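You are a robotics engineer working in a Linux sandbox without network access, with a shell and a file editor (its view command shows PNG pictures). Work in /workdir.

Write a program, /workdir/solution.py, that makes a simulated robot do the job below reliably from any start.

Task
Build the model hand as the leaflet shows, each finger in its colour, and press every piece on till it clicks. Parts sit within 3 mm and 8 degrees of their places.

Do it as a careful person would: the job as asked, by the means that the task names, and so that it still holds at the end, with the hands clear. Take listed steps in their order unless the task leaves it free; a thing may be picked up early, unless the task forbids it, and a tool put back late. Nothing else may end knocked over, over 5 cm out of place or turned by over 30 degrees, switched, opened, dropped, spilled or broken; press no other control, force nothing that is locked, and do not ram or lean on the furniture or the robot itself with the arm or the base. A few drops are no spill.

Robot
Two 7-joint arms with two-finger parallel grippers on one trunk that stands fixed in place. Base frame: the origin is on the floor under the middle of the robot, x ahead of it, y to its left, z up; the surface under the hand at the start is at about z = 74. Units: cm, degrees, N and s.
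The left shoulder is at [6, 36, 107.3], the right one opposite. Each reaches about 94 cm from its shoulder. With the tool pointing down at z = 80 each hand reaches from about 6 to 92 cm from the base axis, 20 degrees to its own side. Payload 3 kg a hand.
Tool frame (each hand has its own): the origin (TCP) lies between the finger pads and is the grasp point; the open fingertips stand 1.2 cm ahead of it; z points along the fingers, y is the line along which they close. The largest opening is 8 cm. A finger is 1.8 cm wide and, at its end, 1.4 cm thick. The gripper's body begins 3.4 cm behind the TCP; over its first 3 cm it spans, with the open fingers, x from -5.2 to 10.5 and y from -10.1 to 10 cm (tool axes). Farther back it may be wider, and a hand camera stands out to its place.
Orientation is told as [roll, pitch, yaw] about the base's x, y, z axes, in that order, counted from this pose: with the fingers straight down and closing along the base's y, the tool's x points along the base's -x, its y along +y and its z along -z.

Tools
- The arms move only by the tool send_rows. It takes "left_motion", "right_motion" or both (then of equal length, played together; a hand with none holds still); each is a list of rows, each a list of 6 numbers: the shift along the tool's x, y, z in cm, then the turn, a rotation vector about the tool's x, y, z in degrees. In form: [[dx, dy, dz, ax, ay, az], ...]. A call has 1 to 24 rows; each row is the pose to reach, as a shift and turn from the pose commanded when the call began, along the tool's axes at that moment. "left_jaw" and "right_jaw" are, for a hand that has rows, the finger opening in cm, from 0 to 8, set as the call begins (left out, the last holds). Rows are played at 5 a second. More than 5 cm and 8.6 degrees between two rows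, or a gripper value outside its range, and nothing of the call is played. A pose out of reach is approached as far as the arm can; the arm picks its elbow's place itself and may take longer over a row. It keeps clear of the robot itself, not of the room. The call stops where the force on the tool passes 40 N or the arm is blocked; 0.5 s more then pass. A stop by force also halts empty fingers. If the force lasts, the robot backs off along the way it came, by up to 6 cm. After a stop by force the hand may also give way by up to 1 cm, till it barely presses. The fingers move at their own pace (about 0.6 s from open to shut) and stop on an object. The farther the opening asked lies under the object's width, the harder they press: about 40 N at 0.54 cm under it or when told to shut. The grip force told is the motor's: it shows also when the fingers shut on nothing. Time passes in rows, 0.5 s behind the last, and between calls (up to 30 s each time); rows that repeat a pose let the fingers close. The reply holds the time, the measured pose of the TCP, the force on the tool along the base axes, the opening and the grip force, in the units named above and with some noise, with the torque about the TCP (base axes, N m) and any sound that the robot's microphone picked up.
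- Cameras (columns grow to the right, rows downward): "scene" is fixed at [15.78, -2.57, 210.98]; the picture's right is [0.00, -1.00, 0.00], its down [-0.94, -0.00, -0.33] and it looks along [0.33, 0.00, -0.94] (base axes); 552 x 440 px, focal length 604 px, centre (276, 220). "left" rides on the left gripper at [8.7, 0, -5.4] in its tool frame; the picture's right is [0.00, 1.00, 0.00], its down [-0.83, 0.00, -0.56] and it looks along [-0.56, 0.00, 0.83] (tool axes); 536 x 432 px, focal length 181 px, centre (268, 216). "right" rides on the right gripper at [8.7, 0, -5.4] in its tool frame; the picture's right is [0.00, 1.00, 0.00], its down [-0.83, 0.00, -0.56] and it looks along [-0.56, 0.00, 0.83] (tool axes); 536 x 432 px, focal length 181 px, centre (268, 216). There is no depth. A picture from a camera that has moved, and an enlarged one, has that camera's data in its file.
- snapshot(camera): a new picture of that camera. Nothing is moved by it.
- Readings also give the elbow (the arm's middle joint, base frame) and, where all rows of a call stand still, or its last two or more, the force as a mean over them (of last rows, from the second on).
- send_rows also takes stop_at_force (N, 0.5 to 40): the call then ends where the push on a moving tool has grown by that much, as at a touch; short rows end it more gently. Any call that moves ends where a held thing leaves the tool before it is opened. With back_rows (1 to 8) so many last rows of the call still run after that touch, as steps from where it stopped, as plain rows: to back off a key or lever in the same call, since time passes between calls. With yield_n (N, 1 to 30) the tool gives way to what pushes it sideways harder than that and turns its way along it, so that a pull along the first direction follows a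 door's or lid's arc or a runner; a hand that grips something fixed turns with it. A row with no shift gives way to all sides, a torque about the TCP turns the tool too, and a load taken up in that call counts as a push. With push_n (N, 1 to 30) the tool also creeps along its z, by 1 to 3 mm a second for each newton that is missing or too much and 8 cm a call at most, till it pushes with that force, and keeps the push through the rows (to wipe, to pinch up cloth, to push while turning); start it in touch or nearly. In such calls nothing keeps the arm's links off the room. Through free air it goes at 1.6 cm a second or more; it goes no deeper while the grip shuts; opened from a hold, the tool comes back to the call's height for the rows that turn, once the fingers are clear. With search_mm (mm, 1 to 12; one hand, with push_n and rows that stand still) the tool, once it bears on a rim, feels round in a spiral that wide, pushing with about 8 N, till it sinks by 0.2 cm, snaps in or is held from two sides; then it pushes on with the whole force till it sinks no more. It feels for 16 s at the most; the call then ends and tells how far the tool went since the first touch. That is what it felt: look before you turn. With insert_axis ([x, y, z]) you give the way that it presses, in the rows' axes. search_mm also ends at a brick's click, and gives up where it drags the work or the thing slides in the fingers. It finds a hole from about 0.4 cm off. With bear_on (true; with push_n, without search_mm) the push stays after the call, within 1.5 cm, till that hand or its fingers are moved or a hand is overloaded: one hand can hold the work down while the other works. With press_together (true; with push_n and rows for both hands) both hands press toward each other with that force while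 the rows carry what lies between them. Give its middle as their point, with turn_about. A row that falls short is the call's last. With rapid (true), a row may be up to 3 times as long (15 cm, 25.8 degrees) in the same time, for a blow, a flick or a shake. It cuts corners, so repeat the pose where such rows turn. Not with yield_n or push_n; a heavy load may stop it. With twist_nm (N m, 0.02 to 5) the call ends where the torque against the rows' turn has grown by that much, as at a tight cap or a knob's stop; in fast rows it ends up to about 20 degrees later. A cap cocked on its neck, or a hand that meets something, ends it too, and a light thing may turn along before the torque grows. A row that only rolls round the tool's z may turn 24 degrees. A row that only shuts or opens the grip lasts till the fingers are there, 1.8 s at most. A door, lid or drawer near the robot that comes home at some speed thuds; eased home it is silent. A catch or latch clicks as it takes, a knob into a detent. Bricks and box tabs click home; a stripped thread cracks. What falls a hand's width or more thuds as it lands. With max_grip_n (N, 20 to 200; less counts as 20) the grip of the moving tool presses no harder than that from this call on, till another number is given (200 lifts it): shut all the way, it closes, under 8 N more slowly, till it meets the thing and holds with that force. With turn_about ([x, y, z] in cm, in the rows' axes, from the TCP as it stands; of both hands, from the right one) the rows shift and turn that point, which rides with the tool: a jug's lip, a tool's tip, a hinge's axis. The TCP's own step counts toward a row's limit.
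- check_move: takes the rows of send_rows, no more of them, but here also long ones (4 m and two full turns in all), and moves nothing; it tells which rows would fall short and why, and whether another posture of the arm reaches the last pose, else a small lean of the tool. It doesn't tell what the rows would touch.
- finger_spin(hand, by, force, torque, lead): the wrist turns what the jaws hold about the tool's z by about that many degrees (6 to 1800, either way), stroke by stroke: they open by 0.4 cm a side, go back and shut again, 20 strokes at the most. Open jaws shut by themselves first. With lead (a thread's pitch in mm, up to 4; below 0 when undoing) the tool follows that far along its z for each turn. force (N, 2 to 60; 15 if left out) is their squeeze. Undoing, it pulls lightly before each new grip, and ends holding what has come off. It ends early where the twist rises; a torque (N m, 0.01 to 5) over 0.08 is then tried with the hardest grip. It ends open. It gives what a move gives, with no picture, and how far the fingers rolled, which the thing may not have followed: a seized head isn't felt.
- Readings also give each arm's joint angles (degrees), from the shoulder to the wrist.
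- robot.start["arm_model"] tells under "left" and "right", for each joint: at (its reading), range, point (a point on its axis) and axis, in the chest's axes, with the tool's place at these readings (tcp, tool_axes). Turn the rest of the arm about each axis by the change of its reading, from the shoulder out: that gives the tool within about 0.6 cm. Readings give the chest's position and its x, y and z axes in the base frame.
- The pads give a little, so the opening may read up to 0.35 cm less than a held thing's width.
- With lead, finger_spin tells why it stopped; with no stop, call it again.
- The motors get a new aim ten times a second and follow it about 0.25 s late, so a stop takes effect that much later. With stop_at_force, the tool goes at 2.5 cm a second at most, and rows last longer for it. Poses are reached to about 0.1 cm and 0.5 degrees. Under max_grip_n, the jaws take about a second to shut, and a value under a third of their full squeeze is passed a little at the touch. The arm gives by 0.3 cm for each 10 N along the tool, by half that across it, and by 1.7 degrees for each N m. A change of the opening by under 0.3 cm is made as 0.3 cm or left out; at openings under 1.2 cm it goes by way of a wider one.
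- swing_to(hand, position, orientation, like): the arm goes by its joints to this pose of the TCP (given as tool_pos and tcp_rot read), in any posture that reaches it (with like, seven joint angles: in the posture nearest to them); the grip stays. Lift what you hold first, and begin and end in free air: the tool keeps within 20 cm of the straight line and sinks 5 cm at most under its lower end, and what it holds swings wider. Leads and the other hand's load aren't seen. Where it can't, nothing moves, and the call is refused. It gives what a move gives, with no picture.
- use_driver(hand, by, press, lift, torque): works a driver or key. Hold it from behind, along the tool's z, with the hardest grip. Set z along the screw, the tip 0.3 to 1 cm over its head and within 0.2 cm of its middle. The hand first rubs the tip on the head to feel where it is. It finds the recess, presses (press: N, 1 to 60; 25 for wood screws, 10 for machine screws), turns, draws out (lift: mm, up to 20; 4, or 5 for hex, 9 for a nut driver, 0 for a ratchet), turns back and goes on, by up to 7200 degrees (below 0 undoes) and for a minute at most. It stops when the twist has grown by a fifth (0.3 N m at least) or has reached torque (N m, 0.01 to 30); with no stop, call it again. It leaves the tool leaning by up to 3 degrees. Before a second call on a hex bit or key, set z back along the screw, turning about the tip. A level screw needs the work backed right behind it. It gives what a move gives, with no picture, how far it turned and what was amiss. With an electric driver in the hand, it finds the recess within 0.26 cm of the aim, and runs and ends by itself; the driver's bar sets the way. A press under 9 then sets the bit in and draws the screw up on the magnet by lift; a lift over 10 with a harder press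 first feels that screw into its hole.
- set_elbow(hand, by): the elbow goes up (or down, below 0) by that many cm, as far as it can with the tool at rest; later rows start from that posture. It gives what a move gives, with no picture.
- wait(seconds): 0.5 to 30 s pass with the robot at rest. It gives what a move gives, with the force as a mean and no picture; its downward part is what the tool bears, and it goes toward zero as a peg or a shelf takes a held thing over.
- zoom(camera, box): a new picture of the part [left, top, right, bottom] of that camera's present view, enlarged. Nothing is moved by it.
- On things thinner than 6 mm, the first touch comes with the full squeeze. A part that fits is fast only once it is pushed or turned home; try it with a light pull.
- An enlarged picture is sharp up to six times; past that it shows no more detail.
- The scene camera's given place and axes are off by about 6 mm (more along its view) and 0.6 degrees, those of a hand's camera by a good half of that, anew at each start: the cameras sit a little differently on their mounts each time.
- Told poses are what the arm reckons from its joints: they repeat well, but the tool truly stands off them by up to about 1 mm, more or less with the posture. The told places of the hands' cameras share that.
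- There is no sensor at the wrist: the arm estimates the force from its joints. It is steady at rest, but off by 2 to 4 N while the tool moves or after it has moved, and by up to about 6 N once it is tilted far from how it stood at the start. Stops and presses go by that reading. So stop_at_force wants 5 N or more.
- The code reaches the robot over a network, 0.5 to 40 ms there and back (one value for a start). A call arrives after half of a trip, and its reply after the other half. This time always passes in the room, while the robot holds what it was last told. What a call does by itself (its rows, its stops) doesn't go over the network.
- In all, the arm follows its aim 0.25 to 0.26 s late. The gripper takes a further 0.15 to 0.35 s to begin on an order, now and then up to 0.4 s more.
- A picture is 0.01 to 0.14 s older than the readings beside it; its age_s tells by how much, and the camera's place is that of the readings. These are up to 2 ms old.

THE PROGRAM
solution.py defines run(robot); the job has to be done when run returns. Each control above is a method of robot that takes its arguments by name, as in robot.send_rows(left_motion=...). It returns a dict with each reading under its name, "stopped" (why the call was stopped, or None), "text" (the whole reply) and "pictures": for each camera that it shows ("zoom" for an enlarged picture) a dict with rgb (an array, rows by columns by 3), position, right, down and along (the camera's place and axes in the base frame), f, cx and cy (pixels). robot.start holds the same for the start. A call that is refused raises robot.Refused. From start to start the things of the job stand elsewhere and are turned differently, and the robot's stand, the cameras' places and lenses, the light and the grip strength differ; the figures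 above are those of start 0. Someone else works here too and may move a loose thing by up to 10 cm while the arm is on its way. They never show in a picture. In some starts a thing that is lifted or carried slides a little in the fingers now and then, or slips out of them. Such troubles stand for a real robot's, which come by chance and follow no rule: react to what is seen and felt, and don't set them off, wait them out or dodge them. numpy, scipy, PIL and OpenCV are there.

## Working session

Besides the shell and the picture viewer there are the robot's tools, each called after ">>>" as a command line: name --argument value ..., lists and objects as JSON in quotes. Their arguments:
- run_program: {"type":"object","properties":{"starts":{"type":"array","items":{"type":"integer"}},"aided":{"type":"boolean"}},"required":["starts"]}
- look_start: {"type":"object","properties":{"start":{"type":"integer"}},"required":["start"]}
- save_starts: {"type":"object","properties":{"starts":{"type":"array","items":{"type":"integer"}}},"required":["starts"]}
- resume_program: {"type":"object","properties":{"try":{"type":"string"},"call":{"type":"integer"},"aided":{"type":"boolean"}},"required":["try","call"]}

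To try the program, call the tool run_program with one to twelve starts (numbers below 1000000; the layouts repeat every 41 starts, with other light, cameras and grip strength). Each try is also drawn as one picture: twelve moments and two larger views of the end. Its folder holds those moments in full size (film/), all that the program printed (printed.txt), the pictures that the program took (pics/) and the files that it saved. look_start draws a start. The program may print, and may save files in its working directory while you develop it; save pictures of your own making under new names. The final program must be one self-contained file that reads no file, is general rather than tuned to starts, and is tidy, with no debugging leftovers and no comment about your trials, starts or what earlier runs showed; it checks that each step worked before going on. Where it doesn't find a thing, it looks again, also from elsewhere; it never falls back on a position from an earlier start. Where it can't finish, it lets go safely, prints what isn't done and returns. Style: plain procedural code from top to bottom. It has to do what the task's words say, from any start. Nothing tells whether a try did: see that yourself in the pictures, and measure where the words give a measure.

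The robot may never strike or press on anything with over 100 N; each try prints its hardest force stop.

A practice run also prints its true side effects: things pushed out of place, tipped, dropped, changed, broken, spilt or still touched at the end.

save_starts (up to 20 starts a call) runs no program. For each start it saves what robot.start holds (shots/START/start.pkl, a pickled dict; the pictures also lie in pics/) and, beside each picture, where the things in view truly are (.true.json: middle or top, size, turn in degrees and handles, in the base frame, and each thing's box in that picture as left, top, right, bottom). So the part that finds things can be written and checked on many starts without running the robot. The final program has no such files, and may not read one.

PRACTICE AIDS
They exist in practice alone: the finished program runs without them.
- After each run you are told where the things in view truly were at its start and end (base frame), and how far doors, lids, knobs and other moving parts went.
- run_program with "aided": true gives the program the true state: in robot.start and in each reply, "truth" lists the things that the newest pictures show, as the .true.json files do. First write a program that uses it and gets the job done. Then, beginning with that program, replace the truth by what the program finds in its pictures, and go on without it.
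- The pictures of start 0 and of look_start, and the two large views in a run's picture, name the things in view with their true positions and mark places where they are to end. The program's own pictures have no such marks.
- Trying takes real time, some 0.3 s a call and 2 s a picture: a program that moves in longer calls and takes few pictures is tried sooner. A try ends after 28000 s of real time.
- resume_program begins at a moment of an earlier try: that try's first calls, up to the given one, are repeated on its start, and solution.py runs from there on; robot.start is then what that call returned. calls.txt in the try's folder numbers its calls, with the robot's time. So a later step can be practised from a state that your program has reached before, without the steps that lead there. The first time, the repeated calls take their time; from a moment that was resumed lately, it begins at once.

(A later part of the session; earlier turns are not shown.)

```bash
cd /workdir && cat dev/p3_find.py
```

```text
# ---------------------------------------------------------------- finding things

CELL = 0.25
CORNER = np.array([10.0, -75.0])
GRID = CORNER + CELL * np.dstack(np.mgrid[:420, :600])
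ON_TABLE = [1.5, 1.5, 0.01, 0.01, 0.01, 10]


def looks(name):
    """The parts of a thing that show its outline, by their colour."""
    if name in PIECES:
        return {name[0]: SHAPES[name]}
    if name == 'palm':
        return {'grey': SHAPES[name]}
    return {'wood': SHAPES[name] if name == 'rack' else SHAPES[name][:1]}


def middle(name, T):
    return apply(T, PALM_MIDDLE if name == 'palm' else (0, 0, PIECES[name][1] / 2 if name in PIECES else 2))


def showing(views, point, size):
    """The sharpest views of a thing of this size at this point; a second from the same place only if the first cuts it off."""
    chosen, whole = [], []
    for view in sorted(views, key=lambda v: np.linalg.norm(point - v['eye']) / v['f']):
        pixel, depth = project(view, point)
        room = min(*pixel, *(np.array(view['light'].shape[::-1]) - pixel)) * depth / view['f']
        if room > -size / 4 and depth > 3 and all(np.linalg.norm(view['eye'] - eye) > 0.5 for eye in whole):
            chosen.append(view)
            whole += [view['eye']] * int(room > size / 2)
    return chosen[:4]


def colour_map(views, colour, z):
    """From above, at the level z: the middle one of the scores that the views give, 0 where none tells."""
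    points = np.dstack([GRID, np.full(GRID.shape[:2], z)])
    maps = []
    for view in views:
        score, known = (sample(image, project(view, points)[0]) for image in colour_scores(view, colour))
        maps.append(np.where(known > 0.9, score, np.inf))
    maps = np.sort(maps, 0)
    told = np.isfinite(maps).sum(0)
    return np.where(told > 0, np.take_along_axis(maps, np.maximum(told[None] - 1, 0) // 2, 0)[0], 0).astype(np.float32)


def best_rectangle(scores, length, width, angles):
    """The pose on the table of the rectangle that has the best scores inside and the worst round it."""
    small = cv2.resize(np.clip(scores, -1, 1), None, fx=0.5, fy=0.5, interpolation=cv2.INTER_AREA)
    x, y = 2 * CELL * np.mgrid[-50:51, -50:51]
    found = []
    for angle in angles:
        c, s = np.cos(np.radians(angle)), np.sin(np.radians(angle))
        beyond = np.maximum(abs(x * c + y * s) - length / 2, abs(y * c - x * s) - width / 2)
        fits = cv2.filter2D(small, -1, ((beyond < 0) - 0.6 * ((beyond > 0) & (beyond < 1.5))).astype(np.float32))
        i, j = np.unravel_index(np.argmax(fits), fits.shape)
        found.append((fits[i, j], angle, *GRID[2 * i, 2 * j]))
    _, angle, x, y = max(found)
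    return shift(x, y, TABLE) @ turn(z=angle)


def footprint(parts, margin=0.0):
    mask = np.zeros(GRID.shape[:2], np.uint8)
    for part in parts:
        cv2.fillConvexPoly(mask, cv2.convexHull(((part[:, 1::-1] - CORNER[::-1]) / CELL * 16).astype(np.int32)), 1, shift=4)
    return cv2.distanceTransform(1 - mask, cv2.DIST_L2, 3) <= margin / CELL


def table_edge(view, start, way):
    """How far from start the table goes along this way: to the first step in brightness or colour."""
    steps = np.arange(0, 30, 0.25)
    points = start + steps[:, None, None] * np.array(way) + np.arange(-7, 7, 0.5)[:, None] * np.cross(way, (0, 0, 1))
    pixels = project(view, points)[0]
    strip = np.median(np.dstack([sample(view['light'], pixels), 2 * sample(view['chroma'], pixels)]), 1)
    change = np.linalg.norm(strip[4:] - strip[:-4], axis=1) > 0.25
    return steps[np.argmax(change) + 3] if change.any() else steps[-1]


def open_table(edges, leaflet):
    """The cells of the table, without those behind the leaflet."""
    inside = (GRID[..., 0] > edges['near']) & (GRID[..., 1] < edges['left']) & (GRID[..., 1] > edges['right'])
    return inside & ~footprint(placed(leaflet, [box(0.3, 60, -21.5, 21.5, 0, 0)]))


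def best_fit(name, guesses, views, spread, reaches):
    """Fits a thing roughly from each guess and finely from the best three; gives (quality, pose)."""
    rough = sorted((fit(T, looks(name), views[:2], spread, reaches) for T in guesses), key=lambda found: -found[0])
    return max((fit(T, looks(name), views, spread) for _, T in rough[:3]), key=lambda found: found[0])


def share_out(fits, least):
    """From fits {(spot, name): (quality, pose)}, the pose for each name such that all go best with a spot of their own."""
    spots, names = (list(dict.fromkeys(key[k] for key in fits)) for k in (0, 1))
    gains = np.array([[max(0, fits[spot, name][0] - least) for name in names] for spot in spots]).reshape(len(spots), len(names))
    log('share', [fits[spots[i], names[j]][0] for i, j in zip(*linear_sum_assignment(-gains))])  # dbg
    return {names[j]: fits[spots[i], names[j]][1] for i, j in zip(*linear_sum_assignment(-gains)) if gains[i, j] > 0}


def find_leaflet(views):
    """The leaflet's pose: where its rim is white in these views and the ground just outside is not."""
    inside, outside = (np.array([(-out, y, max(0, -out)) for y in range(-20, 21)]
                                + [(z / 4, side * (21 + out), z) for side in (-1, 1) for z in range(1, 20)]) for out in (-0.6, 0.6))
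    places = np.mgrid[70:100:0.5, -20:20:0.5, TABLE:TABLE + 1].reshape(3, -1, 1).transpose(1, 2, 0)
    found = []
    for yaw in range(-24, 25, 2):
        gain = sum(sign * sample(np.clip(colour_scores(view, 'white')[0], -1, 1), project(view, places + apply(turn(z=yaw), rim))[0], -1)
                   for view in views for sign, rim in ((1, inside), (-1, outside))).sum(1)
        found.append((gain.max(), yaw, *places[gain.argmax(), 0]))
    _, yaw, x, y, z = max(found)
    return shift(x, y, z) @ turn(z=yaw)


def right_way_round(stand, views):
    """The stand's pose or that turned by half a turn, whichever has the lettering at -y."""
    x, y = np.mgrid[-3.5:3.5:0.1, 2.9:4.4:0.1]
    marks = {-1: [0.0], 1: [0.0]}
    for view in showing(views, stand[:3, 3], 12):
        clear = view['open'] * (1 - cv2.dilate(silhouette(view, placed(stand, STUMP)), np.ones((9, 9))))
        for side in marks:
            pixels = project(view, apply(stand, np.dstack([x, side * y, 0 * x + 2])))[0]
            light, seen = sample(view['light'], pixels), sample(clear, pixels) > 0.9
            if seen.mean() > 0.5:
                marks[side].append(np.median(abs(light[3:] - light[:-3])[seen[3:] & seen[:-3]]))
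    log('s', [10 * max(marks[-1]), 10 * max(marks[1])])  # dbg
    return stand if max(marks[-1]) > max(marks[1]) else stand @ turn(z=180)


def find_wooden(views, free):
    """The poses of the boards, the stand and the rack."""
    names = ('long board', 'short board', 'stand', 'rack')
    wood = np.where(free, colour_map(views, 'wood', TABLE + 1.2), -1)
    untried, fits = wood.copy(), {}
    for spot, size in enumerate(names):
        rough = best_rectangle(untried, *np.ptp(SHAPES[size][0], axis=0)[:2], range(0, 180, 5))
        seen = showing(views, rough[:3, 3], 18)
        near = np.where(footprint(placed(rough, SHAPES[size][:1]), 3), untried, -1)
        for name in names:
            T = best_rectangle(near, *np.ptp(SHAPES[name][0], axis=0)[:2], range(0, 180, 5))
            fits[spot, name] = fit(T, looks(name), seen, ON_TABLE, (1.5, 1.2, 0.8, 0.5, 0.3, 0.2)) if seen else (0, T)
        best = max(names, key=lambda name: fits[spot, name][0])
        untried[footprint(placed(fits[spot, best][1], SHAPES[best][:1]), 0.7)] = -1
    return share_out(fits, 0.25)


def find_palm(views, free, floor):
    """The palm's pose, lying on either face or upright on a grey patch within the free cells, or None."""
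    grey = colour_map(views, 'grey', TABLE + 2.5)
    spots, found = [], [(0.4, None)]
    for least in (0, 2, 3.5):
        labels, count = ndimage.label(ndimage.binary_opening((grey > least) & free, np.ones((5, 5))))
        for patch in (GRID[labels == k + 1] for k in range(count)):
            spot = patch.mean(0)
            if 8 < len(patch) * CELL ** 2 < 200 and all(np.linalg.norm(spot - other) > 1.5 for other in spots):
                spots.append(spot)
    for spot in spots:
        seen = showing(views, np.r_[spot, TABLE + 2], 14)
        guesses = [shift(*spot, TABLE + z) @ turn(z=yaw) @ turn(x=tilt) @ shift(*-PALM_MIDDLE)
                   for z, tilt in ((1.4, 90), (1.4, -90), (4.8, 0)) for yaw in range(0, 360, 30)]
        if seen:
            found.append(best_fit('palm', guesses, seen, [2, 2, 0.7, 8, 8, 25], (2, 1.5, 1, 0.7, 0.5)))
    log('palm', [round(f[0], 2) for f in found[1:]])  # dbg
    pose = max(found, key=lambda f: f[0])[1]
    return None if pose is None else grounded('palm', pose, floor, views)


def heights_at(heights, points):
    i, j = np.moveaxis(np.rint((points[..., :2] - CORNER) / CELL).astype(int), -1, 0)
    return heights[np.clip(i, 0, heights.shape[0] - 1), np.clip(j, 0, heights.shape[1] - 1)]


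def piece_spots(views, colour, floor):
    """Where patches of this colour lie on the things whose heights floor gives: (point, heading of the patch)."""
    spots = []
    for view in sorted(views, key=lambda v: (v['eye'][2] - TABLE) / v['f']):
        score, known = colour_scores(view, colour)
        count, labels = cv2.connectedComponents(((score > 0) & (known > 0) & ~view.get(colour, np.False_)).astype(np.uint8))
        for k in range(1, count):
            pixels = np.argwhere(labels == k)[:, ::-1]
            levels = TABLE + np.array([0.9, 1.9, 2.9])
            points = np.array([on_level(view, pixels.mean(0), z) for z in levels])
            area = len(pixels) * (project(view, points[0])[1] / view['f']) ** 2
            if not 1.2 < area < 60 or heights_at(floor, points[0]) > TABLE + 15:
                continue
            votes = [np.mean([np.prod([sample(image, [[project(other, point)[0]]]) for image in colour_scores(other, colour)])
                              for other in showing(views, point, 0) or [view]]) for point in points]
            votes -= 0.2 * abs(levels - 0.9 - heights_at(floor, points))
            point = points[np.argmax(votes)]
            if max(votes) > 0 and all(np.linalg.norm((point - other)[:2]) > 1.3 for other, _ in spots):
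                flat = on_level(view, pixels, point[2])[:, :2]
                spots.append((point, heading(np.linalg.eigh(np.cov(flat.T))[1][:, 1])))
    return spots


def fit_piece(name, point, yaw, views):
    """The best pose for this piece about a point: lying either way round, leaning or standing."""
    centre = shift(z=-PIECES[name][1] / 2 - (0.15 if PIECES[name][2] else 0))
    ways = [turn(z=yaw + extra) @ turn(y=90) for extra in (0, 180, 60, 120, 240, 300)] + [np.eye(4)]
    return best_fit(name, [shift(*point) @ way @ centre for way in ways], views, [1, 1, 0.5, 15, 15, 30], (1.0, 0.7, 0.4, 0.2))


def find_pieces(views, names, floor, built, near=None):
    """The poses of those of these pieces that show besides the built ones; with near = (point, radius), only there."""
    found = {}
    for colour in dict.fromkeys(name[0] for name in names):
        left = [name for name in names if name[0] == colour]
        for view in views:
            parts = [part for name, T in built.items() if name[0] == colour for part in placed(T, SHAPES[name])]
            view[colour] = ndimage.binary_dilation(silhouette(view, parts), iterations=10)
        for _ in range(2):
            fits = {}
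            for spot, (point, yaw) in enumerate(piece_spots(views, colour, floor) if left else []):
                seen = showing(views, point, 5)
                if seen and (near is None or np.linalg.norm((point - near[0])[:2]) < near[1]):
                    fits.update({(spot, name): fit_piece(name, point, yaw, seen) for name in left})
            for name, T in share_out(fits, 0.45).items():
                if all(np.linalg.norm(middle(name, T) - middle(*other)) > 1.3 for other in found.items()):
                    found[name] = grounded(name, T, floor, views)
                    left.remove(name)
                    for view in views:
                        view[colour] |= ndimage.binary_dilation(silhouette(view, placed(T, SHAPES[name])), iterations=3)
    return found


def grounded(name, T, floor, views):
    """A part's measured pose, never below the table; where it lies about flat on even ground, it is laid exactly so and fitted again."""
    centre = middle(name, T)
    if name == 'palm':
        half, up, lean, play = 1.2, T[:3, 1] * np.sign(T[2, 1]), 4.5, 0.35
    else:
        half, up, lean, play = 0.97 * PIECES[name][0], unit((0, 0, 1) - T[2, 2] * T[:3, 2] + 1e-9), 10, 0.7
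    under = heights_at(floor, apply(T, CLOUDS[name]))
    ground = np.median(under)
    if np.mean(abs(under - ground) < 0.2) > 0.7 and up[2] > np.cos(np.radians(lean)) and abs(centre[2] - half - ground) < play:
        flat = shift(*centre[:2], ground + half) @ turning(up, (0, 0, 1)) @ shift(*-centre) @ T
        return fit(flat, looks(name), showing(views, centre, 5), ON_TABLE)[1]
    return raised(T, max(0, TABLE - lowest(T, SHAPES[name])))


def height_map(things):
    """The height of the highest thing over each cell."""
    heights = np.full(GRID.shape[:2], TABLE, np.float32)
    for name, T in things.items():
        for part in placed(T, SHAPES[name]):
            low, high = ((edge[:2] - CORNER) / CELL for edge in (part.min(0), part.max(0)))
            window = tuple(slice(max(0, int(a)), max(0, int(b) + 2)) for a, b in zip(low, high))
            faces = ConvexHull(part).equations
            level = GRID[window] @ faces[:, :2].T + faces[:, 3] - 0.1
            up = faces[:, 2] > 0.02
            top = np.min(-level[..., up] / faces[up, 2], -1)
            inside = (level + top[..., None] * faces[:, 2]).max(-1) < 0.02
            heights[window] = np.where(inside, np.maximum(heights[window], top - 0.1), heights[window])
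    return heights
```

```bash
cd /workdir && cat dev/p4_plan.py
```

```text
# ---------------------------------------------------------------- reach and room

# The arm: from each joint's frame to the next, the joints' ranges, and the part of these that plans keep to.
LINKS = [shift(), turn(x=-90), shift(y=-31.6) @ turn(x=90), shift(8.25) @ turn(x=90),
         shift(-8.25, 38.4) @ turn(x=-90), turn(x=90) @ turn(z=180), shift(8.8) @ turn(x=90) @ turn(z=180)]
RANGES = np.array([(-164, 164), (-99, 99), (-164, 164), (6, 174), (-164, 164), (-33, 179), (-209, 119)])
EASY = np.array([(-60, 90), (-93, 93), (-70, 70), (12, 168), (-135, 135), (-15, 173), (-197, 107)])
NEVER = (np.inf, None)
REGRIP = 200


def spare_of(joints, ranges):
    return np.minimum(joints - ranges[:, 0], ranges[:, 1] - joints).min(-1)


def strain_of(joints):
    """How awkward a posture is: twisted, stretched or near the end of a joint's range."""
    return (abs(joints - (15, 0, 0, 0, 0, 0, 0)) @ (0.2, 0, 0.4, 0, 0.1, 0, 0)
            + 4 * np.maximum(0, 55 - joints[..., 3]) + 4 * np.maximum(0, 16 - spare_of(joints, EASY)))


def forward(arm, joints):
    """The tool's pose at these joint angles, and each joint's place and axis."""
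    T, points, axes = shift(*arm['shoulder']), [], []
    for link, angle, sign in zip(LINKS, joints, -np.array([arm['side'], -1, arm['side'], 1, arm['side'], 1, arm['side']])):
        T = T @ link @ turn(z=sign * angle)
        points.append(T[:3, 3])
        axes.append(sign * T[:3, 2])
    return T @ shift(z=20.7), np.array(points), np.array(axes)


def track(arm, joints, poses):
    """The postures that rows through these poses lead to, as the arm moves its joints the least; they end where it can't follow."""
    postures, least = [], min(3, spare_of(joints, RANGES) - 0.5)
    for goal in poses:
        for share in (0.3, 0.5, 1, 1):
            T, points, axes = forward(arm, joints)
            J = np.c_[np.cross(axes, T[:3, 3] - points) / 100, axes]
            error = np.r_[np.degrees(goal - T)[:3, 3] / 100, turn_of(goal @ np.linalg.inv(T))]
            joints = joints + share * J @ np.linalg.solve(J.T @ J + 1e-5 * np.eye(6), error)
        if spare_of(joints, RANGES) < least or np.linalg.norm(error) > 0.5:
            break
        postures.append(joints)
    return postures


def posture(arm, T):
    """The arm's easiest posture for this tool pose: (strain, joint angles)."""
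    mirror = -arm['side']
    q7 = mirror * np.radians(np.arange(*EASY[6], 3))[:, None]
    z6 = T[:3, 2]
    x6 = np.cos(q7) * T[:3, 0] - np.sin(q7) * T[:3, 1]
    y6 = np.sin(q7) * T[:3, 0] + np.cos(q7) * T[:3, 1]
    span = T[:3, 3] - 20.7 * z6 + 8.8 * x6 - arm['shoulder']
    found = []
    with np.errstate(invalid='ignore'):
        q4 = np.radians(26.76) + np.arccos(((span ** 2).sum(1, keepdims=True) - 32.66 ** 2 - 39.276 ** 2) / (2 * 32.66 * 39.276))
        across = 8.25 * np.cos(q4) - 31.6 * np.sin(q4) - 8.25
        along = 8.25 * np.sin(q4) + 31.6 * np.cos(q4) + 38.4
        a, b = span @ z6[:, None], -(span * x6).sum(1, keepdims=True)
        for branch in (1, -1):
            q6 = (np.arctan2(b, a) + branch * np.arccos(along / np.hypot(a, b)) + np.pi / 2) % (2 * np.pi) - np.pi / 2
            z4 = np.cos(q6) * z6 - np.sin(q6) * x6
            x4 = (span - along * z4) / across
            y4 = np.cross(z4, x4)
            q5 = np.arctan2(-(y6 * x4).sum(1), (y6 * y4).sum(1))
            z3, x3 = np.cos(q4) * z4 - np.sin(q4) * x4, np.sin(q4) * z4 + np.cos(q4) * x4
            for lean in (1, -1):
                q1, q3 = np.arctan2(lean * z3[:, 1], lean * z3[:, 0]), np.arctan2(lean * y4[:, 2], -lean * x3[:, 2])
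                found.append(np.c_[mirror * q1, lean * np.arccos(z3[:, 2]), mirror * q3, q4, mirror * q5, q6, mirror * q7])
        found = np.degrees(np.vstack(found))
        found = found[spare_of(found, EASY) > 0]
    return (strain_of(found).min(), found[strain_of(found).argmin()]) if len(found) else NEVER


def limbs_at(arm, joints):
    """The middles of balls that cover the elbow, the wrist and the forearm, which bulges to one side of the wrist."""
    T, points, axes = forward(arm, joints)
    forearm = np.linspace(points[3], points[4], 9)
    bulge = forearm[4:] - arm['side'] * np.outer((2.5, 4.5, 6, 7, 7.5), axes[5])
    return np.vstack([forearm, bulge, points[3] + 4 * axes[3], points[3] - 4 * axes[3], apply(T, [(0, 0, -23.5), (0, 0, -19)])])


def surface(parts, step):
    """Points spread over the faces of these convex parts."""
    points = []
    for part in parts:
        for a, b, c in part[ConvexHull(part).simplices]:
            count = int(max(map(np.linalg.norm, (b - a, c - b, a - c))) / step * 1.5) + 1
            i, j = np.tril_indices(count + 1)
            points.append(a + np.outer(i / count, b - a) + np.outer(j / count, c - b))
    points = np.vstack(parts + points)
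    return points[np.unique(np.rint(points / step), axis=0, return_index=True)[1]]


def solids(parts):
    """Each convex part as its corners and the planes of its faces."""
    return [(part, np.unique(ConvexHull(part).equations.round(4), axis=0)) for part in parts]


CLOUDS = {name: surface(parts, 0.25 if name in PIECES else 1.5 if name == 'leaflet' else 0.4) for name, parts in SHAPES.items()}
GRIPPER_CLOUD = surface(GRIPPER_BODY + finger_shape(8), 1.0)
BODY = solids(GRIPPER_BODY)


def rest_pose(hand):
    return tool_pose((54, 34 * SIDE[hand], 107), -110 * SIDE[hand])


def gripper_cloud(T, name=None, grip=None):
    """Points on a gripper at this pose and on what it holds."""
    return np.vstack([apply(T, GRIPPER_CLOUD)] + ([apply(T @ grip, CLOUDS[name])] if name else []))


def obstacles(job, hand, without=()):
    """Points on the things that this hand must keep off, and on the other hand at rest."""
    cloud = np.vstack([apply(T, CLOUDS[name]) for name, T in job['things'].items() if name not in without]
                      + [gripper_cloud(rest_pose(OTHER[hand]))])
    return cloud[cloud[:, 2] > TABLE + 0.1]


def clearance(cloud, T, bodies, enough=3.0):
    """The least distance from the points to these solids at the pose T."""
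    corners = apply(T, np.vstack([part for part, _ in bodies]))
    near = cloud[cloud[:, 2] > corners[:, 2].min() - enough]
    near = near[((near > corners.min(0) - enough) & (near < corners.max(0) + enough)).all(1)]
    local = (near - T[:3, 3]) @ T[:3, :3]
    for part, faces in bodies:
        close = local[((local > part.min(0) - enough) & (local < part.max(0) + enough)).all(1)]
        enough = (close @ faces[:, :3].T + faces[:, 3]).max(1).min(initial=enough)
    return enough


def limb_room(job, limbs, cloud):
    """The room round the arm, less what its rough shape may be off by."""
    high = cloud[cloud[:, 2] > limbs[:, 2].min() - 11][::5]
    return min(cdist(high, limbs).min(initial=np.inf), limbs[:, 2].min() - TABLE, job['edges']['left'] - limbs[:, 1].max() - 1) - 7.5


def arm_room(job, T, limbs, cloud):
    """The room round the gripper's body and the arm."""
    corners = apply(T, np.vstack(GRIPPER_BODY))
    return min(limb_room(job, limbs, cloud), clearance(cloud, T, BODY) - 0.4, corners[:, 2].min() - TABLE - 0.4,
               job['edges']['left'] - corners[:, 1].max() - 2)


def effort(job, hand, T, cloud, fingers, beat=np.inf):
    """The arm's strain at this tool pose plus a charge for little room; inf where it can't be done or can't beat that."""
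    strain, joints = posture(job[hand], T)
    if strain >= beat or posture(job[hand], raised(T, 5))[1] is None:
        return np.inf
    tips = lowest(T, [part for part, _ in fingers])
    room = min(clearance(cloud[cloud[:, 2] > tips - 0.08], T, fingers, 1.0), arm_room(job, T, limbs_at(job[hand], joints), cloud))
    return strain + 150 * max(0, 1 - room / 0.8) ** 2 + 300 * (room < 0.05) if room > -0.15 else np.inf


# ---------------------------------------------------------------- choosing grips

def seatable(name, grip):
    """Whether a part held in this pose (in the tool frame) can be pressed home."""
    tcp = np.linalg.inv(grip)[:3, 3]
    lean = np.degrees(np.arccos(-grip[2, 2]))
    if name == 'palm':
        return abs(grip[1, 1]) > 0.98 and lean < 32 and abs(tcp[0]) < 1.8 and tcp[2] > 4.5
    return abs(grip[1, 2]) < 0.1 and lean < 72 and 0.9 < tcp[2] < PIECES[name][1] + 0.3 and np.hypot(*tcp[:2]) < 1.25


def plan_seat(job, hand, name, grip, like=None):
    """The easiest tool pose, if possible like a given one, that has the held part in its place: (effort, pose)."""
    if not seatable(name, grip):
        return NEVER
    model = places(job['site'])
    earlier = dict(itertools.takewhile(lambda part: part[0] != name, model.items()))
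    cloud = obstacles(with_things(job, earlier), hand, [name, 'model'])
    cloud = cloud[cloud[:, 2] > TABLE + 2.5]
    width = 2.4 if name == 'palm' else 1.85 * PIECES[name][0]
    fingers = solids(finger_shape(width + 1.3, 0.65))
    best = NEVER
    spin = heading((np.linalg.inv(grip))[:3, 1]) - 90
    for yaw in [spin] if name == 'palm' else sorted(range(-180, 180, 6), key=lambda yaw: abs(wrap(2 * yaw))):
        T = model[name] @ turn(z=yaw - spin) @ np.linalg.inv(grip)
        charge = abs(wrap(2 * (yaw - spin * (name == 'palm')))) / 4 if like is None else 4 * apart(T, like)[1]
        best = min(best, (charge + effort(job, hand, T, cloud, fingers, best[0] - charge), T), key=lambda plan: plan[0])
    return best


def from_above(point, yaw, pitch, levels=(0, 0.9, 1.8, 3.2)):
    """Tool poses with the pads' middle over this point and the fingertips just above a level; each with the depth of its bite."""
    T = tool_pose(point, yaw, pitch) @ shift(z=-0.3)
    T = raised(T, TABLE + 0.15 - lowest(T, finger_shape(0)))
    return [(raised(T, level), point[2] - TABLE - level) for level in levels if 0.55 < point[2] - TABLE - level < 2.1]


def piece_grips(name, pose):
    """Ways to take a piece: across it, askew or by its ends; each as (charge, tool pose)."""
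    radius, length, peg_radius = PIECES[name]
    standing = pose[2, 2] > 0.9
    for way in range(0, 360, 15):
        askew = abs(wrap(2 * way)) / 2
        if askew in (45, 60) and not standing:
            continue
        centre = np.clip(length - 1, 1.4, 2.2) if askew == 0 or standing else (length + 0.8 * bool(peg_radius) * (askew > 45)) / 2
        for pitch in (-45, -35, -24, 0, 20):
            for aside in (0, -0.5, 0.5):
                yaw = heading(pose[:3, 2]) + way
                point = apply(pose, (0, 0, centre)) + apply(turn(z=yaw), (aside, 0, 0))
                charge = 70 * abs(aside) + (0 if standing else 2.5 * askew if askew < 45 else 260 - 2 * askew)
                for T, bite in from_above(point, yaw, pitch):
                    yield charge + 80 * max(0, 0.75 - bite) + 0.4 * (pitch + 45), T


def palm_grips(pose):
    """Ways to take the palm: by its faces if it stands, by the thumb if it lies."""
    if pose[2, 2] > 0.7:
        for (x, z), yaw, pitch in itertools.product([(0, 6.7), (-1.5, 6.7), (1.5, 6.7), (0, 7.2), (-3.6, 6.7), (3.6, 6.2)], (0, 180), range(-60, 61, 15)):
            for askew in (0, -15, 15, -30, 30) if abs(x) > 3 else (0,):
                yield 10 * abs(x) + abs(pitch) / 2 + 30 * abs(z - 6.7) + 5 * abs(askew), pose @ tool_pose((x, 0, z), yaw + askew, pitch)
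    else:
        along = heading(pose[:3, :3] @ (np.cos(np.radians(25)), 0, -np.sin(np.radians(25))))
        for yaw in (along, along + 180):
            for pitch, out in itertools.product((0, 20, -20, -35, -45), (0, 0.35)):
                for T, bite in from_above(apply(pose, (-7.25 - out, 0, 3.4)), yaw, pitch):
                    yield abs(pitch) / 2 + 60 * out + 100 * max(0, 1.1 - bite), T


def stand_grips(pose):
    for yaw in (0, 180):
        for pitch in (0, -15, 15, -30):
            yield abs(pitch), pose @ tool_pose((0, 0, 5.2), yaw, pitch)


def plan_grip(job, name, hands, only_seatable=False):
    """The best way to take a part: (effort, {hand, tool, opening, width}). A grip from which it can be seated is worth more."""
    pose = job['things'][name]
    own = apply(pose, CLOUDS[name])
    ways = stand_grips(pose) if name == 'stand' else palm_grips(pose) if name == 'palm' else piece_grips(name, pose)
    ways = [(charge, name == 'stand' or seatable(name, np.linalg.inv(T) @ pose), T) for charge, T in ways]
    ways = sorted(((charge + REGRIP * (not direct), direct, T) for charge, direct, T in ways if direct or not only_seatable), key=lambda way: way[0])
    best = NEVER
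    for hand in sorted((hand for hand in hands if SIDE[hand] * pose[1, 3] > -18), key=lambda hand: -SIDE[hand] * pose[1, 3]):
        others = obstacles(job, hand, [name])
        for charge, direct, T in ways:
            if charge + 10 > best[0]:
                break
            local = apply(np.linalg.inv(T), own)
            between = (abs(local[:, 0]) < 1.2) & (abs(local[:, 1]) < 3) & (local[:, 2] < 1.3)
            width = np.ptp(local[between, 1])
            centre = local[between, 1].min() + width / 2
            T = T @ shift(y=centre)
            beside = own[abs(local[:, 1] - centre) > width / 2 + 0.4]
            for spare in (0.7, 0.35) if clearance(own, T, BODY) > 0.4 else ():
                fingers = solids(finger_shape(width + 2 * spare, spare))
                cost = charge + 120 * (0.7 - spare) + effort(job, hand, T, others, fingers, best[0] - charge)
                if cost < best[0] and clearance(beside, T, fingers) > 0.08:
                    if direct and name != 'stand':
                        cost += np.clip(plan_seat(job, hand, name, np.linalg.inv(T) @ pose)[0] - 40, 0, REGRIP + 20)
                    if cost < best[0]:
                        best = cost, {'hand': hand, 'tool': T, 'opening': width + 2 * spare, 'width': width}
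    return best


def with_things(job, things):
    """The job as it would be with these things at these poses."""
    return dict(job, things={**job['things'], **things})


def plan_site(job, hand, grip):
    """Where to build: near the robot, the thumb toward it, as far from the other things as can be. Gives (effort, pose)."""
    cloud = obstacles(job, hand, ['stand'])
    fixed = obstacles(job, hand, ['stand', *PIECES])
    base, fingers = solids(STAND_BASE), solids(finger_shape(5))
    loose = np.array([middle(name, T)[:2] for name, T in job['things'].items() if name in PIECES or name == 'palm'])
    best = NEVER
    for x, y in np.mgrid[39:53, -10:11:2].reshape(2, -1).T:
        site = shift(x, y, TABLE)
        beyond = np.linalg.norm(np.maximum(abs(loose - (x, y)) - (7, 5), 0), axis=1)
        cost = 3 * abs(x - 48) + 2 * abs(y) + (np.maximum(0, 10 - beyond) ** 2).sum() + 200 * (clearance(cloud, site, base) < 1)
        if cost < best[0] and x - 9 > job['edges']['near'] and clearance(fixed, site, base) > 1:
            best = min(best, (cost + effort(job, hand, site @ np.linalg.inv(grip), fixed, fingers), site), key=lambda plan: plan[0])
    return best


def plan_aside(job, hand):
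    """The tool pose that lays the held part on a free spot from which it is easily taken again: (effort, pose)."""
    name, grip = job[hand]['load'], job[hand]['grip']
    up = grip[:3, 2]
    if name == 'palm' and abs(grip[1, 1]) < 0.7:
        up = -np.sign(grip[2, 1]) * grip[:3, 1]
    elif name in PIECES and up[2] > -0.85:
        up = unit(up * up[2] - (0, 0, 1))
    level = turning(up, (0, 0, 1))
    level = turn(z=-heading((level @ grip)[:3, 2 if name in PIECES else 0])) @ level
    level = shift(*-middle(name, level @ grip)[:2]) @ level
    level = raised(level, TABLE - min(lowest(level @ grip, SHAPES[name]), lowest(level, finger_shape(0)) - 0.1))
    future = with_things(job, {'model': job['site']})
    cloud, fingers = obstacles(future, hand), solids(finger_shape(job[hand]['gap'] + 1.4))
    spots = np.mgrid[job['edges']['near'] + 9:68:3, 8:42:3].reshape(2, -1).T * (1, SIDE[hand])
    room = cKDTree(cloud[cloud[:, 2] < TABLE + 25, :2]).query(spots)[0] - (3 if name in PIECES else 8)
    charges = 12 * np.maximum(0, 8 - room) + np.linalg.norm(spots - (54, 20 * SIDE[hand]), axis=1)
    best = NEVER
    for k in [k for k in np.argsort(charges) if room[k] > 0.5][:12]:
        inward = heading(job[hand]['shoulder'][:2] - spots[k])
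        for extra in (0, 35, -35, 70, -70):
            T = shift(*spots[k]) @ turn(z=inward + extra) @ level
            cost = charges[k] + effort(job, hand, T, cloud, fingers, best[0] - charges[k])
            if cost + 10 < best[0]:
                again = plan_grip(with_things(future, {name: T @ grip}), name, [hand], only_seatable=True)[0]
                best = min(best, (cost + min(again, 500), T), key=lambda plan: plan[0])
        if best[0] < charges[k] + 80:
            break
    return best


def plan_drag(job, hand):
    """Tool poses, a row apart, in which the shut fingertips slide the lying palm round the other things to where it can be gripped."""
    pose, shoulder = job['things']['palm'], job[hand]['shoulder']
    rest_of = {name: T for name, T in job['things'].items() if name != 'palm'}
    blocked = ndimage.binary_dilation((height_map(rest_of) > TABLE + 0.2) | ~open_table(job['edges'], rest_of['leaflet']), iterations=4)
    centre, thumb = apply(pose, [PALM_MIDDLE + (0.7, 1.2 * np.sign(pose[2, 1]), 0), (-7, 0, 3)])
    offsets = np.dstack([*np.mgrid[-22:23, -22:23], np.zeros((45, 45))])
    reach, thumb_reach = (np.linalg.norm((offsets + point - shoulder)[..., :2], axis=2) for point in (centre, thumb))
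    toll = 1 + 200 * heights_at(blocked, offsets[:, :, None] + apply(pose, CLOUDS['palm'][::8])).mean(2) + 99 * (reach > max(82, reach[22, 22] + 0.5))
    costs = np.where(offsets.any(2), np.inf, 0)
    for _ in range(22):
        costs = np.minimum(costs, ndimage.minimum_filter(costs, 3) + toll)
    charges = np.where((offsets % 3).any(2) | (costs < 3), np.inf, costs + 4 * np.maximum(0, thumb_reach - 72))
    goals = [np.unravel_index(k, charges.shape) for k in np.argsort(charges, None)[:8]]
    cell = min(goals, key=lambda cell: charges[cell] + min(600, plan_grip(with_things(job, {'palm': shift(*offsets[cell]) @ pose}), 'palm', [hand])[0]) / 4)
    path = [offsets[cell]]
    while costs[cell]:
        near = np.abs(offsets - path[0]).max(2) == 1
        cell = np.unravel_index(np.argmin(np.where(near, costs + np.linalg.norm(offsets, axis=2) / 100, np.inf)), costs.shape)
        path.insert(0, offsets[cell])
    cloud, fingers, best = obstacles(job, hand, ['palm']), solids(finger_shape(0)), NEVER
    for inward, extra, pitch in itertools.product((0, 1.5, 2.7), (0, -20, 20), (-15, -30, -45, -55)):
        T = tool_pose(centre + inward * unit((shoulder - centre) * (1, 1, 0)), heading(shoulder - centre) + extra, pitch) @ shift(0.9, 0, -1.2)
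        cost = 15 * inward + max(effort(job, hand, shift(*offset) @ T, cloud, fingers, best[0]) for offset in path[::3] + path[-1:])
        best = min(best, (cost, [shift(*offset) @ T for offset in path]), key=lambda plan: plan[0])
    return best[1]


def plan_handover(job, giver):
    """Tool poses in the air for the giver and the taker of the palm, the easiest first."""
    taker, grip = OTHER[giver], job[giver]['grip']
    clouds = {hand: obstacles(job, hand) for hand in SIDE}
    clouds = {hand: cloud[cloud[:, 2] < TABLE + 35] for hand, cloud in clouds.items()}
    flat = turn(x=-90 * np.sign(grip[2, 1])) @ shift(*-PALM_MIDDLE)
    takes = [tool_pose((0.5, 0, 6.9), yaw, pitch) for yaw, pitch in ((180, 20), (0, -20))]
    fingers, found = solids(finger_shape(6)), []
    for x, y, lean, yaw in itertools.product((50, 60), (-10, 0, 10), (0, 25, 50), range(0, 360, 15)):
        pose = shift(x, y, 101) @ turn(x=-SIDE[giver] * lean) @ turn(z=yaw) @ flat
        give = pose @ np.linalg.inv(grip)
        give_strain, give_joints = posture(job[giver], give)
        for take in (pose @ T for T in takes if give_strain < 100):
            strain, joints = posture(job[taker], take)
            strain = max(strain, posture(job[taker], take @ shift(z=-7))[0])
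            if strain < 100 and cdist(limbs_at(job[taker], joints), limbs_at(job[giver], give_joints)).min() > 20:
                found.append((give_strain + strain, give, take))
    return [(give, take) for _, give, take in sorted(found, key=lambda plan: plan[0])[:40]
            if effort(job, giver, give, clouds[giver], fingers) < 100
            and effort(job, taker, take, np.vstack([clouds[taker], gripper_cloud(give)]), fingers) < 150]
```

```bash
cd /workdir && cat dev/p5_move.py dev/p6_look.py
```

```text
# ---------------------------------------------------------------- moving

class Trouble(Exception):
    """A step didn't go as it should."""


def note(job, reply):
    """Keeps the readings of a reply."""
    for hand in SIDE:
        arm = job[hand]
        attitude = Rotation.from_euler('xyz', reply[hand + '_tcp_rot'], degrees=True).as_rotvec(degrees=True)
        arm['tool'] = shift(*(arm['bias'] + reply[hand + '_tool_pos'])) @ turn(*attitude) @ DOWN
        arm['joints'], arm['gap'] = np.array(reply[hand + '_joint angles']), reply[hand + '_finger_gap']
    return reply


def rows_to(start, poses):
    """These poses as rows from the pose start; the turn keeps growing past half a circle."""
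    rows = [np.zeros(6)]
    for step in np.linalg.inv(start) @ poses:
        near = turn_of(step)
        far = near - 360 * unit(near + 1e-9)
        rows.append(np.r_[step[:3, 3], min(near, far, key=lambda way: np.linalg.norm(way - rows[-1][3:]))])
    return np.array(rows[1:]).tolist()


def lean_and_yaw(T):
    """A tool's attitude as a yaw of the upright tool followed by a lean (a level rotation vector)."""
    lean = turn_of(turning((0, 0, -1), T[:3, 2]))
    return lean, heading((turn(*-lean) @ T)[:3, 1]) - 90


def between(a, b, about=0.0):
    """Row by row from a to b: straight, leaning evenly, and rolling the way round that is nearest to about."""
    (lean_a, yaw_a), (lean_b, yaw_b) = lean_and_yaw(a), lean_and_yaw(b)
    roll = about + wrap(yaw_b - yaw_a - about)
    count = int(max(apart(a, b)[0] / 4, (np.linalg.norm(lean_b - lean_a) + abs(roll)) / 7.5)) + 1
    return [shift(*(a[:3, 3] + s * (b[:3, 3] - a[:3, 3]))) @ turn(*(lean_a + s * (lean_b - lean_a))) @ turn(z=yaw_a + s * roll) @ DOWN
            for s in np.arange(1, count + 1) / count]


def send(job, hand, poses, **options):
    """One call of rows through these poses; notices a load that has gone."""
    arm = job[hand]
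    reply = note(job, job['robot'].send_rows(**{hand + '_motion': rows_to(arm['tool'], poses)}, **options))
    log('send', hand, len(poses), options, arm['tool'][:3, 3], 'off', np.array(apart(arm['tool'], poses[-1])), arm['gap'], np.array(arm['joints']).round().astype(int), extra(reply))  # dbg
    if arm['load'] and arm['gap'] < 0.5:
        arm['load'] = None
        raise Trouble('it slipped out of the fingers')
    return reply


def follow(job, hand, poses):
    """Takes the tool through these poses, which are a row apart."""
    for k in range(0, len(poses), 23):
        stretch = poses[k:k + 23]
        reply = send(job, hand, stretch + stretch[-1:])
        distance, angle = apart(job[hand]['tool'], stretch[-1])
        if reply['stopped'] or distance > 1.5 or angle > 3:
            raise Trouble(f"the {hand} hand didn't get there: {reply['stopped'] or 'out of reach'}")


def move(job, hand, goal):
    follow(job, hand, between(job[hand]['tool'], goal))


def settle(job, hand, goal):
    """Takes out what a move has left between the tool and its goal."""
    for _ in range(2):
        distance, angle = apart(job[hand]['tool'], goal)
        if distance > 0.07 or angle > 0.4:
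            move(job, hand, goal)


def feel(job, hand, goal, force):
    """Moves slowly toward the goal till something pushes back; gives how far the tool stayed short."""
    send(job, hand, between(job[hand]['tool'], goal), stop_at_force=force)
    return apart(job[hand]['tool'], goal)[0]


def jaws(job, hand, opening):
    if abs(job[hand]['gap'] - opening) > 0.15:
        send(job, hand, [job[hand]['tool']], **{hand + '_jaw': float(np.clip(opening, 0, 8))})


def room_along(job, hand, postures):
    """The least room that the arm, the fingers and their load have in these postures."""
    arm, other = job[hand], job[OTHER[hand]]
    cloud = np.vstack([obstacles(job, hand), gripper_cloud(other['tool'], other['load'], other['grip'])])
    parts = finger_shape(arm['gap']) + (placed(arm['grip'], SHAPES[arm['load']]) if arm['load'] else [])
    bodies, least = solids(parts), np.inf
    for joints in postures:
        T = forward(arm, joints)[0]
        least = min(least, clearance(cloud, T, bodies), lowest(T, parts) - TABLE, arm_room(job, T, limbs_at(arm, joints), cloud))
    return least


def route(job, hand, goal, above):
    """Legs of rows to so far above the goal: up, across as low as there is room, and down. None if the arm can't go that way."""
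    arm, end, cloud = job[hand], raised(goal, above), obstacles(job, hand)
    start, easiest = arm['tool'], posture(arm, goal)[0]
    short = wrap(lean_and_yaw(goal)[1] - lean_and_yaw(start)[1])
    for roll in (short, short - np.copysign(360, short)):
        ways = [(0, None)]
        for height in np.arange(min(start[2, 3], end[2, 3]), 125, 2.5):
            a, b = (raised(T, max(0, height - T[2, 3])) for T in (start, end))
            up, across, down = between(start, a), between(a, b, roll), between(b, end)
            postures = track(arm, arm['joints'], up + across + down + [goal])
            if (len(postures) > len(up + across + down) and strain_of(postures[-1]) < easiest + 90
                    and all(limb_room(job, limbs_at(arm, joints), cloud) > -0.6 for joints in postures[len(up + across):])):
                room = room_along(job, hand, postures[len(up) - 1:len(up + across)])
                ways.append((min(2, round(room, 1)), (up, across, down)))
            if ways[-1][0] == 2:
                break
        room, legs = max(ways, key=lambda way: way[0])
        log('route', hand, 'roll', round(roll), 'room', room, 'z', legs and round(legs[1][0][2, 3]), len(ways), postures and postures[-1].round().astype(int) if room < 2 else 'ok')  # dbg
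        if legs:
            legs = [leg for leg, origin in zip(legs, [start, legs[0][-1], legs[1][-1]]) if len(leg) > 1 or max(apart(origin, leg[0])) > 0.01]
            path = [T for leg in legs for T in leg] + [goal]
            marks = path[::-(len(path) // 24 + 1)][::-1]
            text = job['robot'].check_move(**{hand + '_motion': rows_to(start, marks)})['text']
            if 'every row is in reach' in text:
                return legs
            log('check_move', text)  # dbg
    return None


def way_out(arm, T, joints):
    """From the tool pose T, the poses and postures toward open air over the middle of the arm's side, as far as it can follow."""
    span = T[:2, 3] - arm['shoulder'][:2]
    x, y = arm['shoulder'][:2] + span * np.clip(np.linalg.norm(span), 48, 55) / np.linalg.norm(span)
    clear = raised(T, np.clip(104 - T[2, 3], 0, 10))
    poses = between(T, clear) + between(clear, shift(x - T[0, 3], np.clip(y, -24, 24) - T[1, 3], 112 - T[2, 3]) @ T)
    return list(zip(poses, track(arm, joints, poses)))


def swing(job, hand, goal):
    """Goes by the joints to open air over the goal, into the posture that suits the goal."""
    arm = job[hand]
    joints = posture(arm, goal)[1]
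    if joints is None:
        raise Trouble(f'out of reach for the {hand} hand')
    leaving, coming = way_out(arm, arm['tool'], arm['joints']), way_out(arm, goal, joints)
    while leaving and room_along(job, hand, [leaving[-1][1]]) < 1:
        leaving.pop()
    legs = leaving and route(job, hand, leaving[-1][0], 0)
    for leg in legs or [between(arm['tool'], raised(arm['tool'], max(0, 100 - arm['tool'][2, 3])))]:
        follow(job, hand, leg)
    for above, joints in coming[::-1]:
        if min(above[2, 3], arm['tool'][2, 3]) > 95 and room_along(job, hand, np.linspace(arm['joints'], joints, 16)[1:]) > 0.5:
            attitude = Rotation.from_matrix((above @ DOWN)[:3, :3]).as_euler('xyz', degrees=True)
            note(job, job['robot'].swing_to(hand=hand, position=above[:3, 3].tolist(), orientation=attitude.tolist(), like=joints.tolist()))
            log('swing', hand, above[:3, 3], joints.round(), arm['joints'].round())  # dbg
            return


def travel(job, hand, goal, above=0.0):
    """Takes the tool clear of everything to so far above the goal; where rows won't do, the arm first changes its posture."""
    legs = route(job, hand, goal, above)
    for via in (goal, rest_pose(hand), goal):
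        if legs is None:
            swing(job, hand, via)
            legs = route(job, hand, goal, above)
    if legs is None:
        raise Trouble(f'no way there for the {hand} hand')
    for leg in legs:
        follow(job, hand, leg)


def rest(job, hand):
    """Takes a hand out of the way."""
    if apart(job[hand]['tool'], rest_pose(hand))[0] > 2:
        travel(job, hand, rest_pose(hand))


# ---------------------------------------------------------------- looking

# For one survey after another: the x of the camera's two stations, and their distance from the middle.
STATIONS = [((52, 77), 22), ((51, 72), 29), ((56, 81), 16)]


def enlarged(job, hand, column, row, half):
    """A picture of the part of this hand's view that lies half a width round a pixel."""
    rows, columns = job[hand]['first']['rgb'].shape[:2]
    half = np.clip(half, 45, columns / 2) * np.array([1, rows / columns])
    centre = np.clip((column, row), half, (columns, rows) - half)
    box = np.rint(np.r_[centre - half, centre + half]).astype(int).tolist()
    return job['robot'].zoom(camera=hand, box=box)['pictures']['zoom']


def look(job, hand, point, half, hiding=()):
    """A view of what lies within half (cm) of a point."""
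    arm, lens = job[hand], job[hand]['first']
    x, y, z = apply(np.linalg.inv(arm['tool'] @ arm['camera']['mount']), point)
    picture = enlarged(job, hand, *(lens['f'] * np.array([x, y, half]) / z + (lens['cx'], lens['cy'], 0)))
    return make_view(picture, arm['gap'], arm['camera'], hiding)


def camera_at(eye, yaw, slant):
    """The tool pose that has the camera at eye, looking along yaw and by slant off straight down."""
    return tool_pose(eye, yaw, slant - 34.2) @ shift(*-MOUNT[:3, 3])


def calibrate(arm, pictures):
    """Finds from plain pictures, the first of them mostly of the table, the camera's mount and the table's colour in it."""
    views = [make_view(picture, 8, {'mount': MOUNT, 'table': np.zeros(2, np.float32)}) for picture in pictures + [arm['first']]]
    mounts = [np.linalg.inv(MOUNT) @ mount for mount in map(true_mount, views) if mount is not None] or [np.eye(4)]
    offset = np.median([np.r_[mount[:3, 3], turn_of(mount)] for mount in mounts], 0)
    log('mount', np.array([np.r_[mount[:3, 3], turn_of(mount)] for mount in mounts]).tolist())  # dbg
    arm['camera'] = {'mount': MOUNT @ shift(*offset[:3]) @ turn(*offset[3:]),
                     'table': np.median(views[0]['chroma'][140:250, 130:400].reshape(-1, 2), 0)}


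def built_parts(job):
    """The poses of the stand and of what is on it."""
    return {name: T for name, T in places(job['things']['stand']).items() if name == 'stand' or name in job['built']}


def note_stand(job, stand):
    """Notes where the stand is, with all that is on it."""
    job['site'] = job['things']['stand'] = stand
    job['things'].update(built_parts(job))


def model_looks(job):
    """The parts of the model so far, in the stand's frame, by their colour."""
    shapes = {'wood': STAND_BASE, 'grey': list(STUMP[:1] if 'palm' in job['built'] else STUMP)}
    for name, T in places(np.eye(4)).items():
        if name in job['built']:
            shapes.setdefault('grey' if name == 'palm' else name[0], []).extend(placed(T, SHAPES[name]))
    return shapes


def floor_map(job, without=None):
    """The heights on which a part can lie; very high where none can."""
    under = {name: T for name, T in job['things'].items() if name not in [*PIECES, *job['built'], without]}
    return np.where(open_table(job['edges'], under['leaflet']), height_map(under), TABLE + 30)


def survey(job):
    """Looks over the whole table with both cameras, each time from other stations, and notes where everything is."""
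    places_x, y = STATIONS[job['surveys'] % len(STATIONS)]
    job['surveys'] += 1
    wide, views = {}, []
    for hand, side in SIDE.items():
        arm, plain, tiles = job[hand], [], []
        rest(job, OTHER[hand])
        for x in places_x:
            travel(job, hand, camera_at((x, side * y, 112), 180, 0))
            jaws(job, hand, 8)
            plain.append(job['robot'].snapshot(camera=hand)['pictures'][hand])
            tiles += [enlarged(job, hand, arm['first']['cx'] + side * inward, arm['first']['cy'] - 24, 107) for inward in (55, -41)]
        if 'camera' not in arm:
            calibrate(arm, plain)
        wide[hand] = [make_view(picture, 8, arm['camera']) for picture in plain]
        views += wide[hand] + [make_view(picture, 8, arm['camera']) for picture in tiles]
    keep('survey', views)  # dbg
    if job['surveys'] == 1:
        job['edges'] = {'near': 40 - table_edge(wide['right'][0], (40, -22, TABLE), (-1, 0, 0)),
                        'left': 44 + table_edge(wide['left'][0], (52, 44, TABLE), (0, 1, 0)),
                        'right': -44 - table_edge(wide['right'][0], (52, -44, TABLE), (0, -1, 0))}
    find_all(job, views, [wide[hand][1] for hand in SIDE])
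    log('surveyed', job['edges'], show(job))  # dbg


def find_all(job, views, far_views):
    """Notes the poses of the leaflet, the wooden things and the loose parts, as far as these views show them."""
    before, things = job['things'], {'leaflet': find_leaflet(far_views)}
    table = open_table(job['edges'], things['leaflet'])
    things.update(find_wooden(views, table))
    if 'stand' not in things:
        raise Trouble("the stand doesn't show")
    if not job['built']:
        things['stand'] = right_way_round(things['stand'], views)
    elif things['stand'][:3, 0] @ before['stand'][:3, 0] < 0:
        things['stand'] = things['stand'] @ turn(z=180)
    job['things'] = things
    note_stand(job, things['stand'])
    if 'palm' not in things:
        palm = find_palm(views, table & ~footprint(placed(things['stand'], STUMP), 0.5), floor_map(job))
        if palm is not None:
            things['palm'] = palm
    things.update(find_pieces(views, [name for name in PIECES if name not in things], floor_map(job), built_parts(job)))


def overlook(job, hand, point):
    """A tool pose over a point from which the camera shows it."""
    span = (point - job[hand]['shoulder']) * (1, 1, 0)
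    return tool_pose(point - unit(span) * max(0, np.linalg.norm(span) - 76), heading(span) + 180, -34)


def close_views(job, hand, T, point, half):
    """Two enlarged views of a point, from different places over the tool pose T."""
    arm, views = job[hand], []
    rest(job, OTHER[hand])
    back = np.r_[unit((arm['shoulder'] - T[:3, 3])[:2]), 0]
    for height, aside in ((half + 3, 4), (half, -1)):
        options = [shift(*(pull * back)) @ raised(T, height + more) @ shift(y=aside * way)
                   for more in (0, 4, 10, 18) for pull in (0, 3) for way in (1, -1)]
        pose = next((pose for pose in options if posture(arm, pose)[0] < posture(arm, T)[0] + 40
                     and room_along(job, hand, track(arm, posture(arm, pose)[1], [pose @ shift(y=y) for y in (-2, 0, 2)])) > 1), None)
        if pose is None:
            raise Trouble('no place to look from')
        travel(job, hand, pose)
        jaws(job, hand, 8)
        views.append(look(job, hand, point, half))
    return views


def inspect(job, name, hand, T):
    """Measures a part and its neighbours from close by, over the tool pose T."""
    things = job['things']
    old = things[name]
    point = middle(name, old)
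    views = close_views(job, hand, T, point, 6 if name in PIECES else 11)
    keep('inspect', views, name, dict(things))  # dbg
    for other in ('long board', 'short board', 'rack'):
        if other in things and np.linalg.norm(apply(things[other], CLOUDS[other]) - point, axis=1).min() < 5:
            quality, seen = fit(things[other], looks(other), views, [0.3, 0.3, 0.01, 0.01, 0.01, 1], (0.6, 0.4, 0.2, 0.2))
            log('neighbour', other, quality, apart(things[other], seen))  # dbg
            things[other] = seen
    if name in PIECES:
        kin = [other for other in PIECES if other[0] == name[0] and other not in job['built']]
        found = find_pieces(views, kin, floor_map(job), built_parts(job), (point, 3))
        quality = float(bool(found))
        if found and name not in found and min(found) in things:
            things[name] = things[min(found)]
        elif name not in found:
            del things[name]
        things.update(found)
    elif name == 'palm':
        quality, seen = fit(old, looks(name), views, [1, 1, 0.5, 6, 6, 6], (1.0, 0.7, 0.5, 0.3, 0.2, 0.1, 0.1))
        things[name] = grounded(name, seen, floor_map(job, name), views)
    else:
        quality, things[name] = fit(old, model_looks(job), views, ON_TABLE, (1.0, 0.7, 0.5, 0.3, 0.2, 0.1, 0.1))
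    log('inspected', name, quality, name in things and np.array(apart(old, things[name])), show(job, name))  # dbg
    if quality < 0.35 or name not in things:
        raise Trouble('it is not where it was seen')


def measure_grip(job, hand, view, spread):
    """Corrects the pose of the held part in the fingers from a view of it."""
    arm = job[hand]
    shapes = looks(arm['load'])
    colour_scores(view, *shapes)
    local = dict(view, eye=apply(np.linalg.inv(arm['tool']), view['eye']), axes=view['axes'] @ arm['tool'][:3, :3])
    found = [fit(arm['grip'], shapes, [local], spread)]
    if found[0][0] < 0.6:
        found += [fit(shift(x, 0, z) @ turn(y=angle) @ arm['grip'], shapes, [local], 2 * np.array(spread), (1.0, 0.8, 0.5, 0.3, 0.2, 0.1, 0.1))
                  for x, z in ((0, 0), (0.6, 0), (-0.6, 0), (0, 0.6), (0, -0.6)) for angle in (0, -20, 20)]
    quality, grip = max([found[0]] + [(quality - 0.1, grip) for quality, grip in found[1:]], key=lambda f: f[0])
    keep('grip', [local], arm['load'], arm['grip'], grip)  # dbg
    log('grip', arm['load'], quality, len(found), (grip - arm['grip'])[:3, 3], turn_of(grip @ np.linalg.inv(arm['grip'])), show({'things': {arm['load']: arm['tool'] @ grip}}))  # dbg
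    if quality < 0.3:
        raise Trouble("it doesn't show in the fingers as it should")
    arm['grip'] = grip
```

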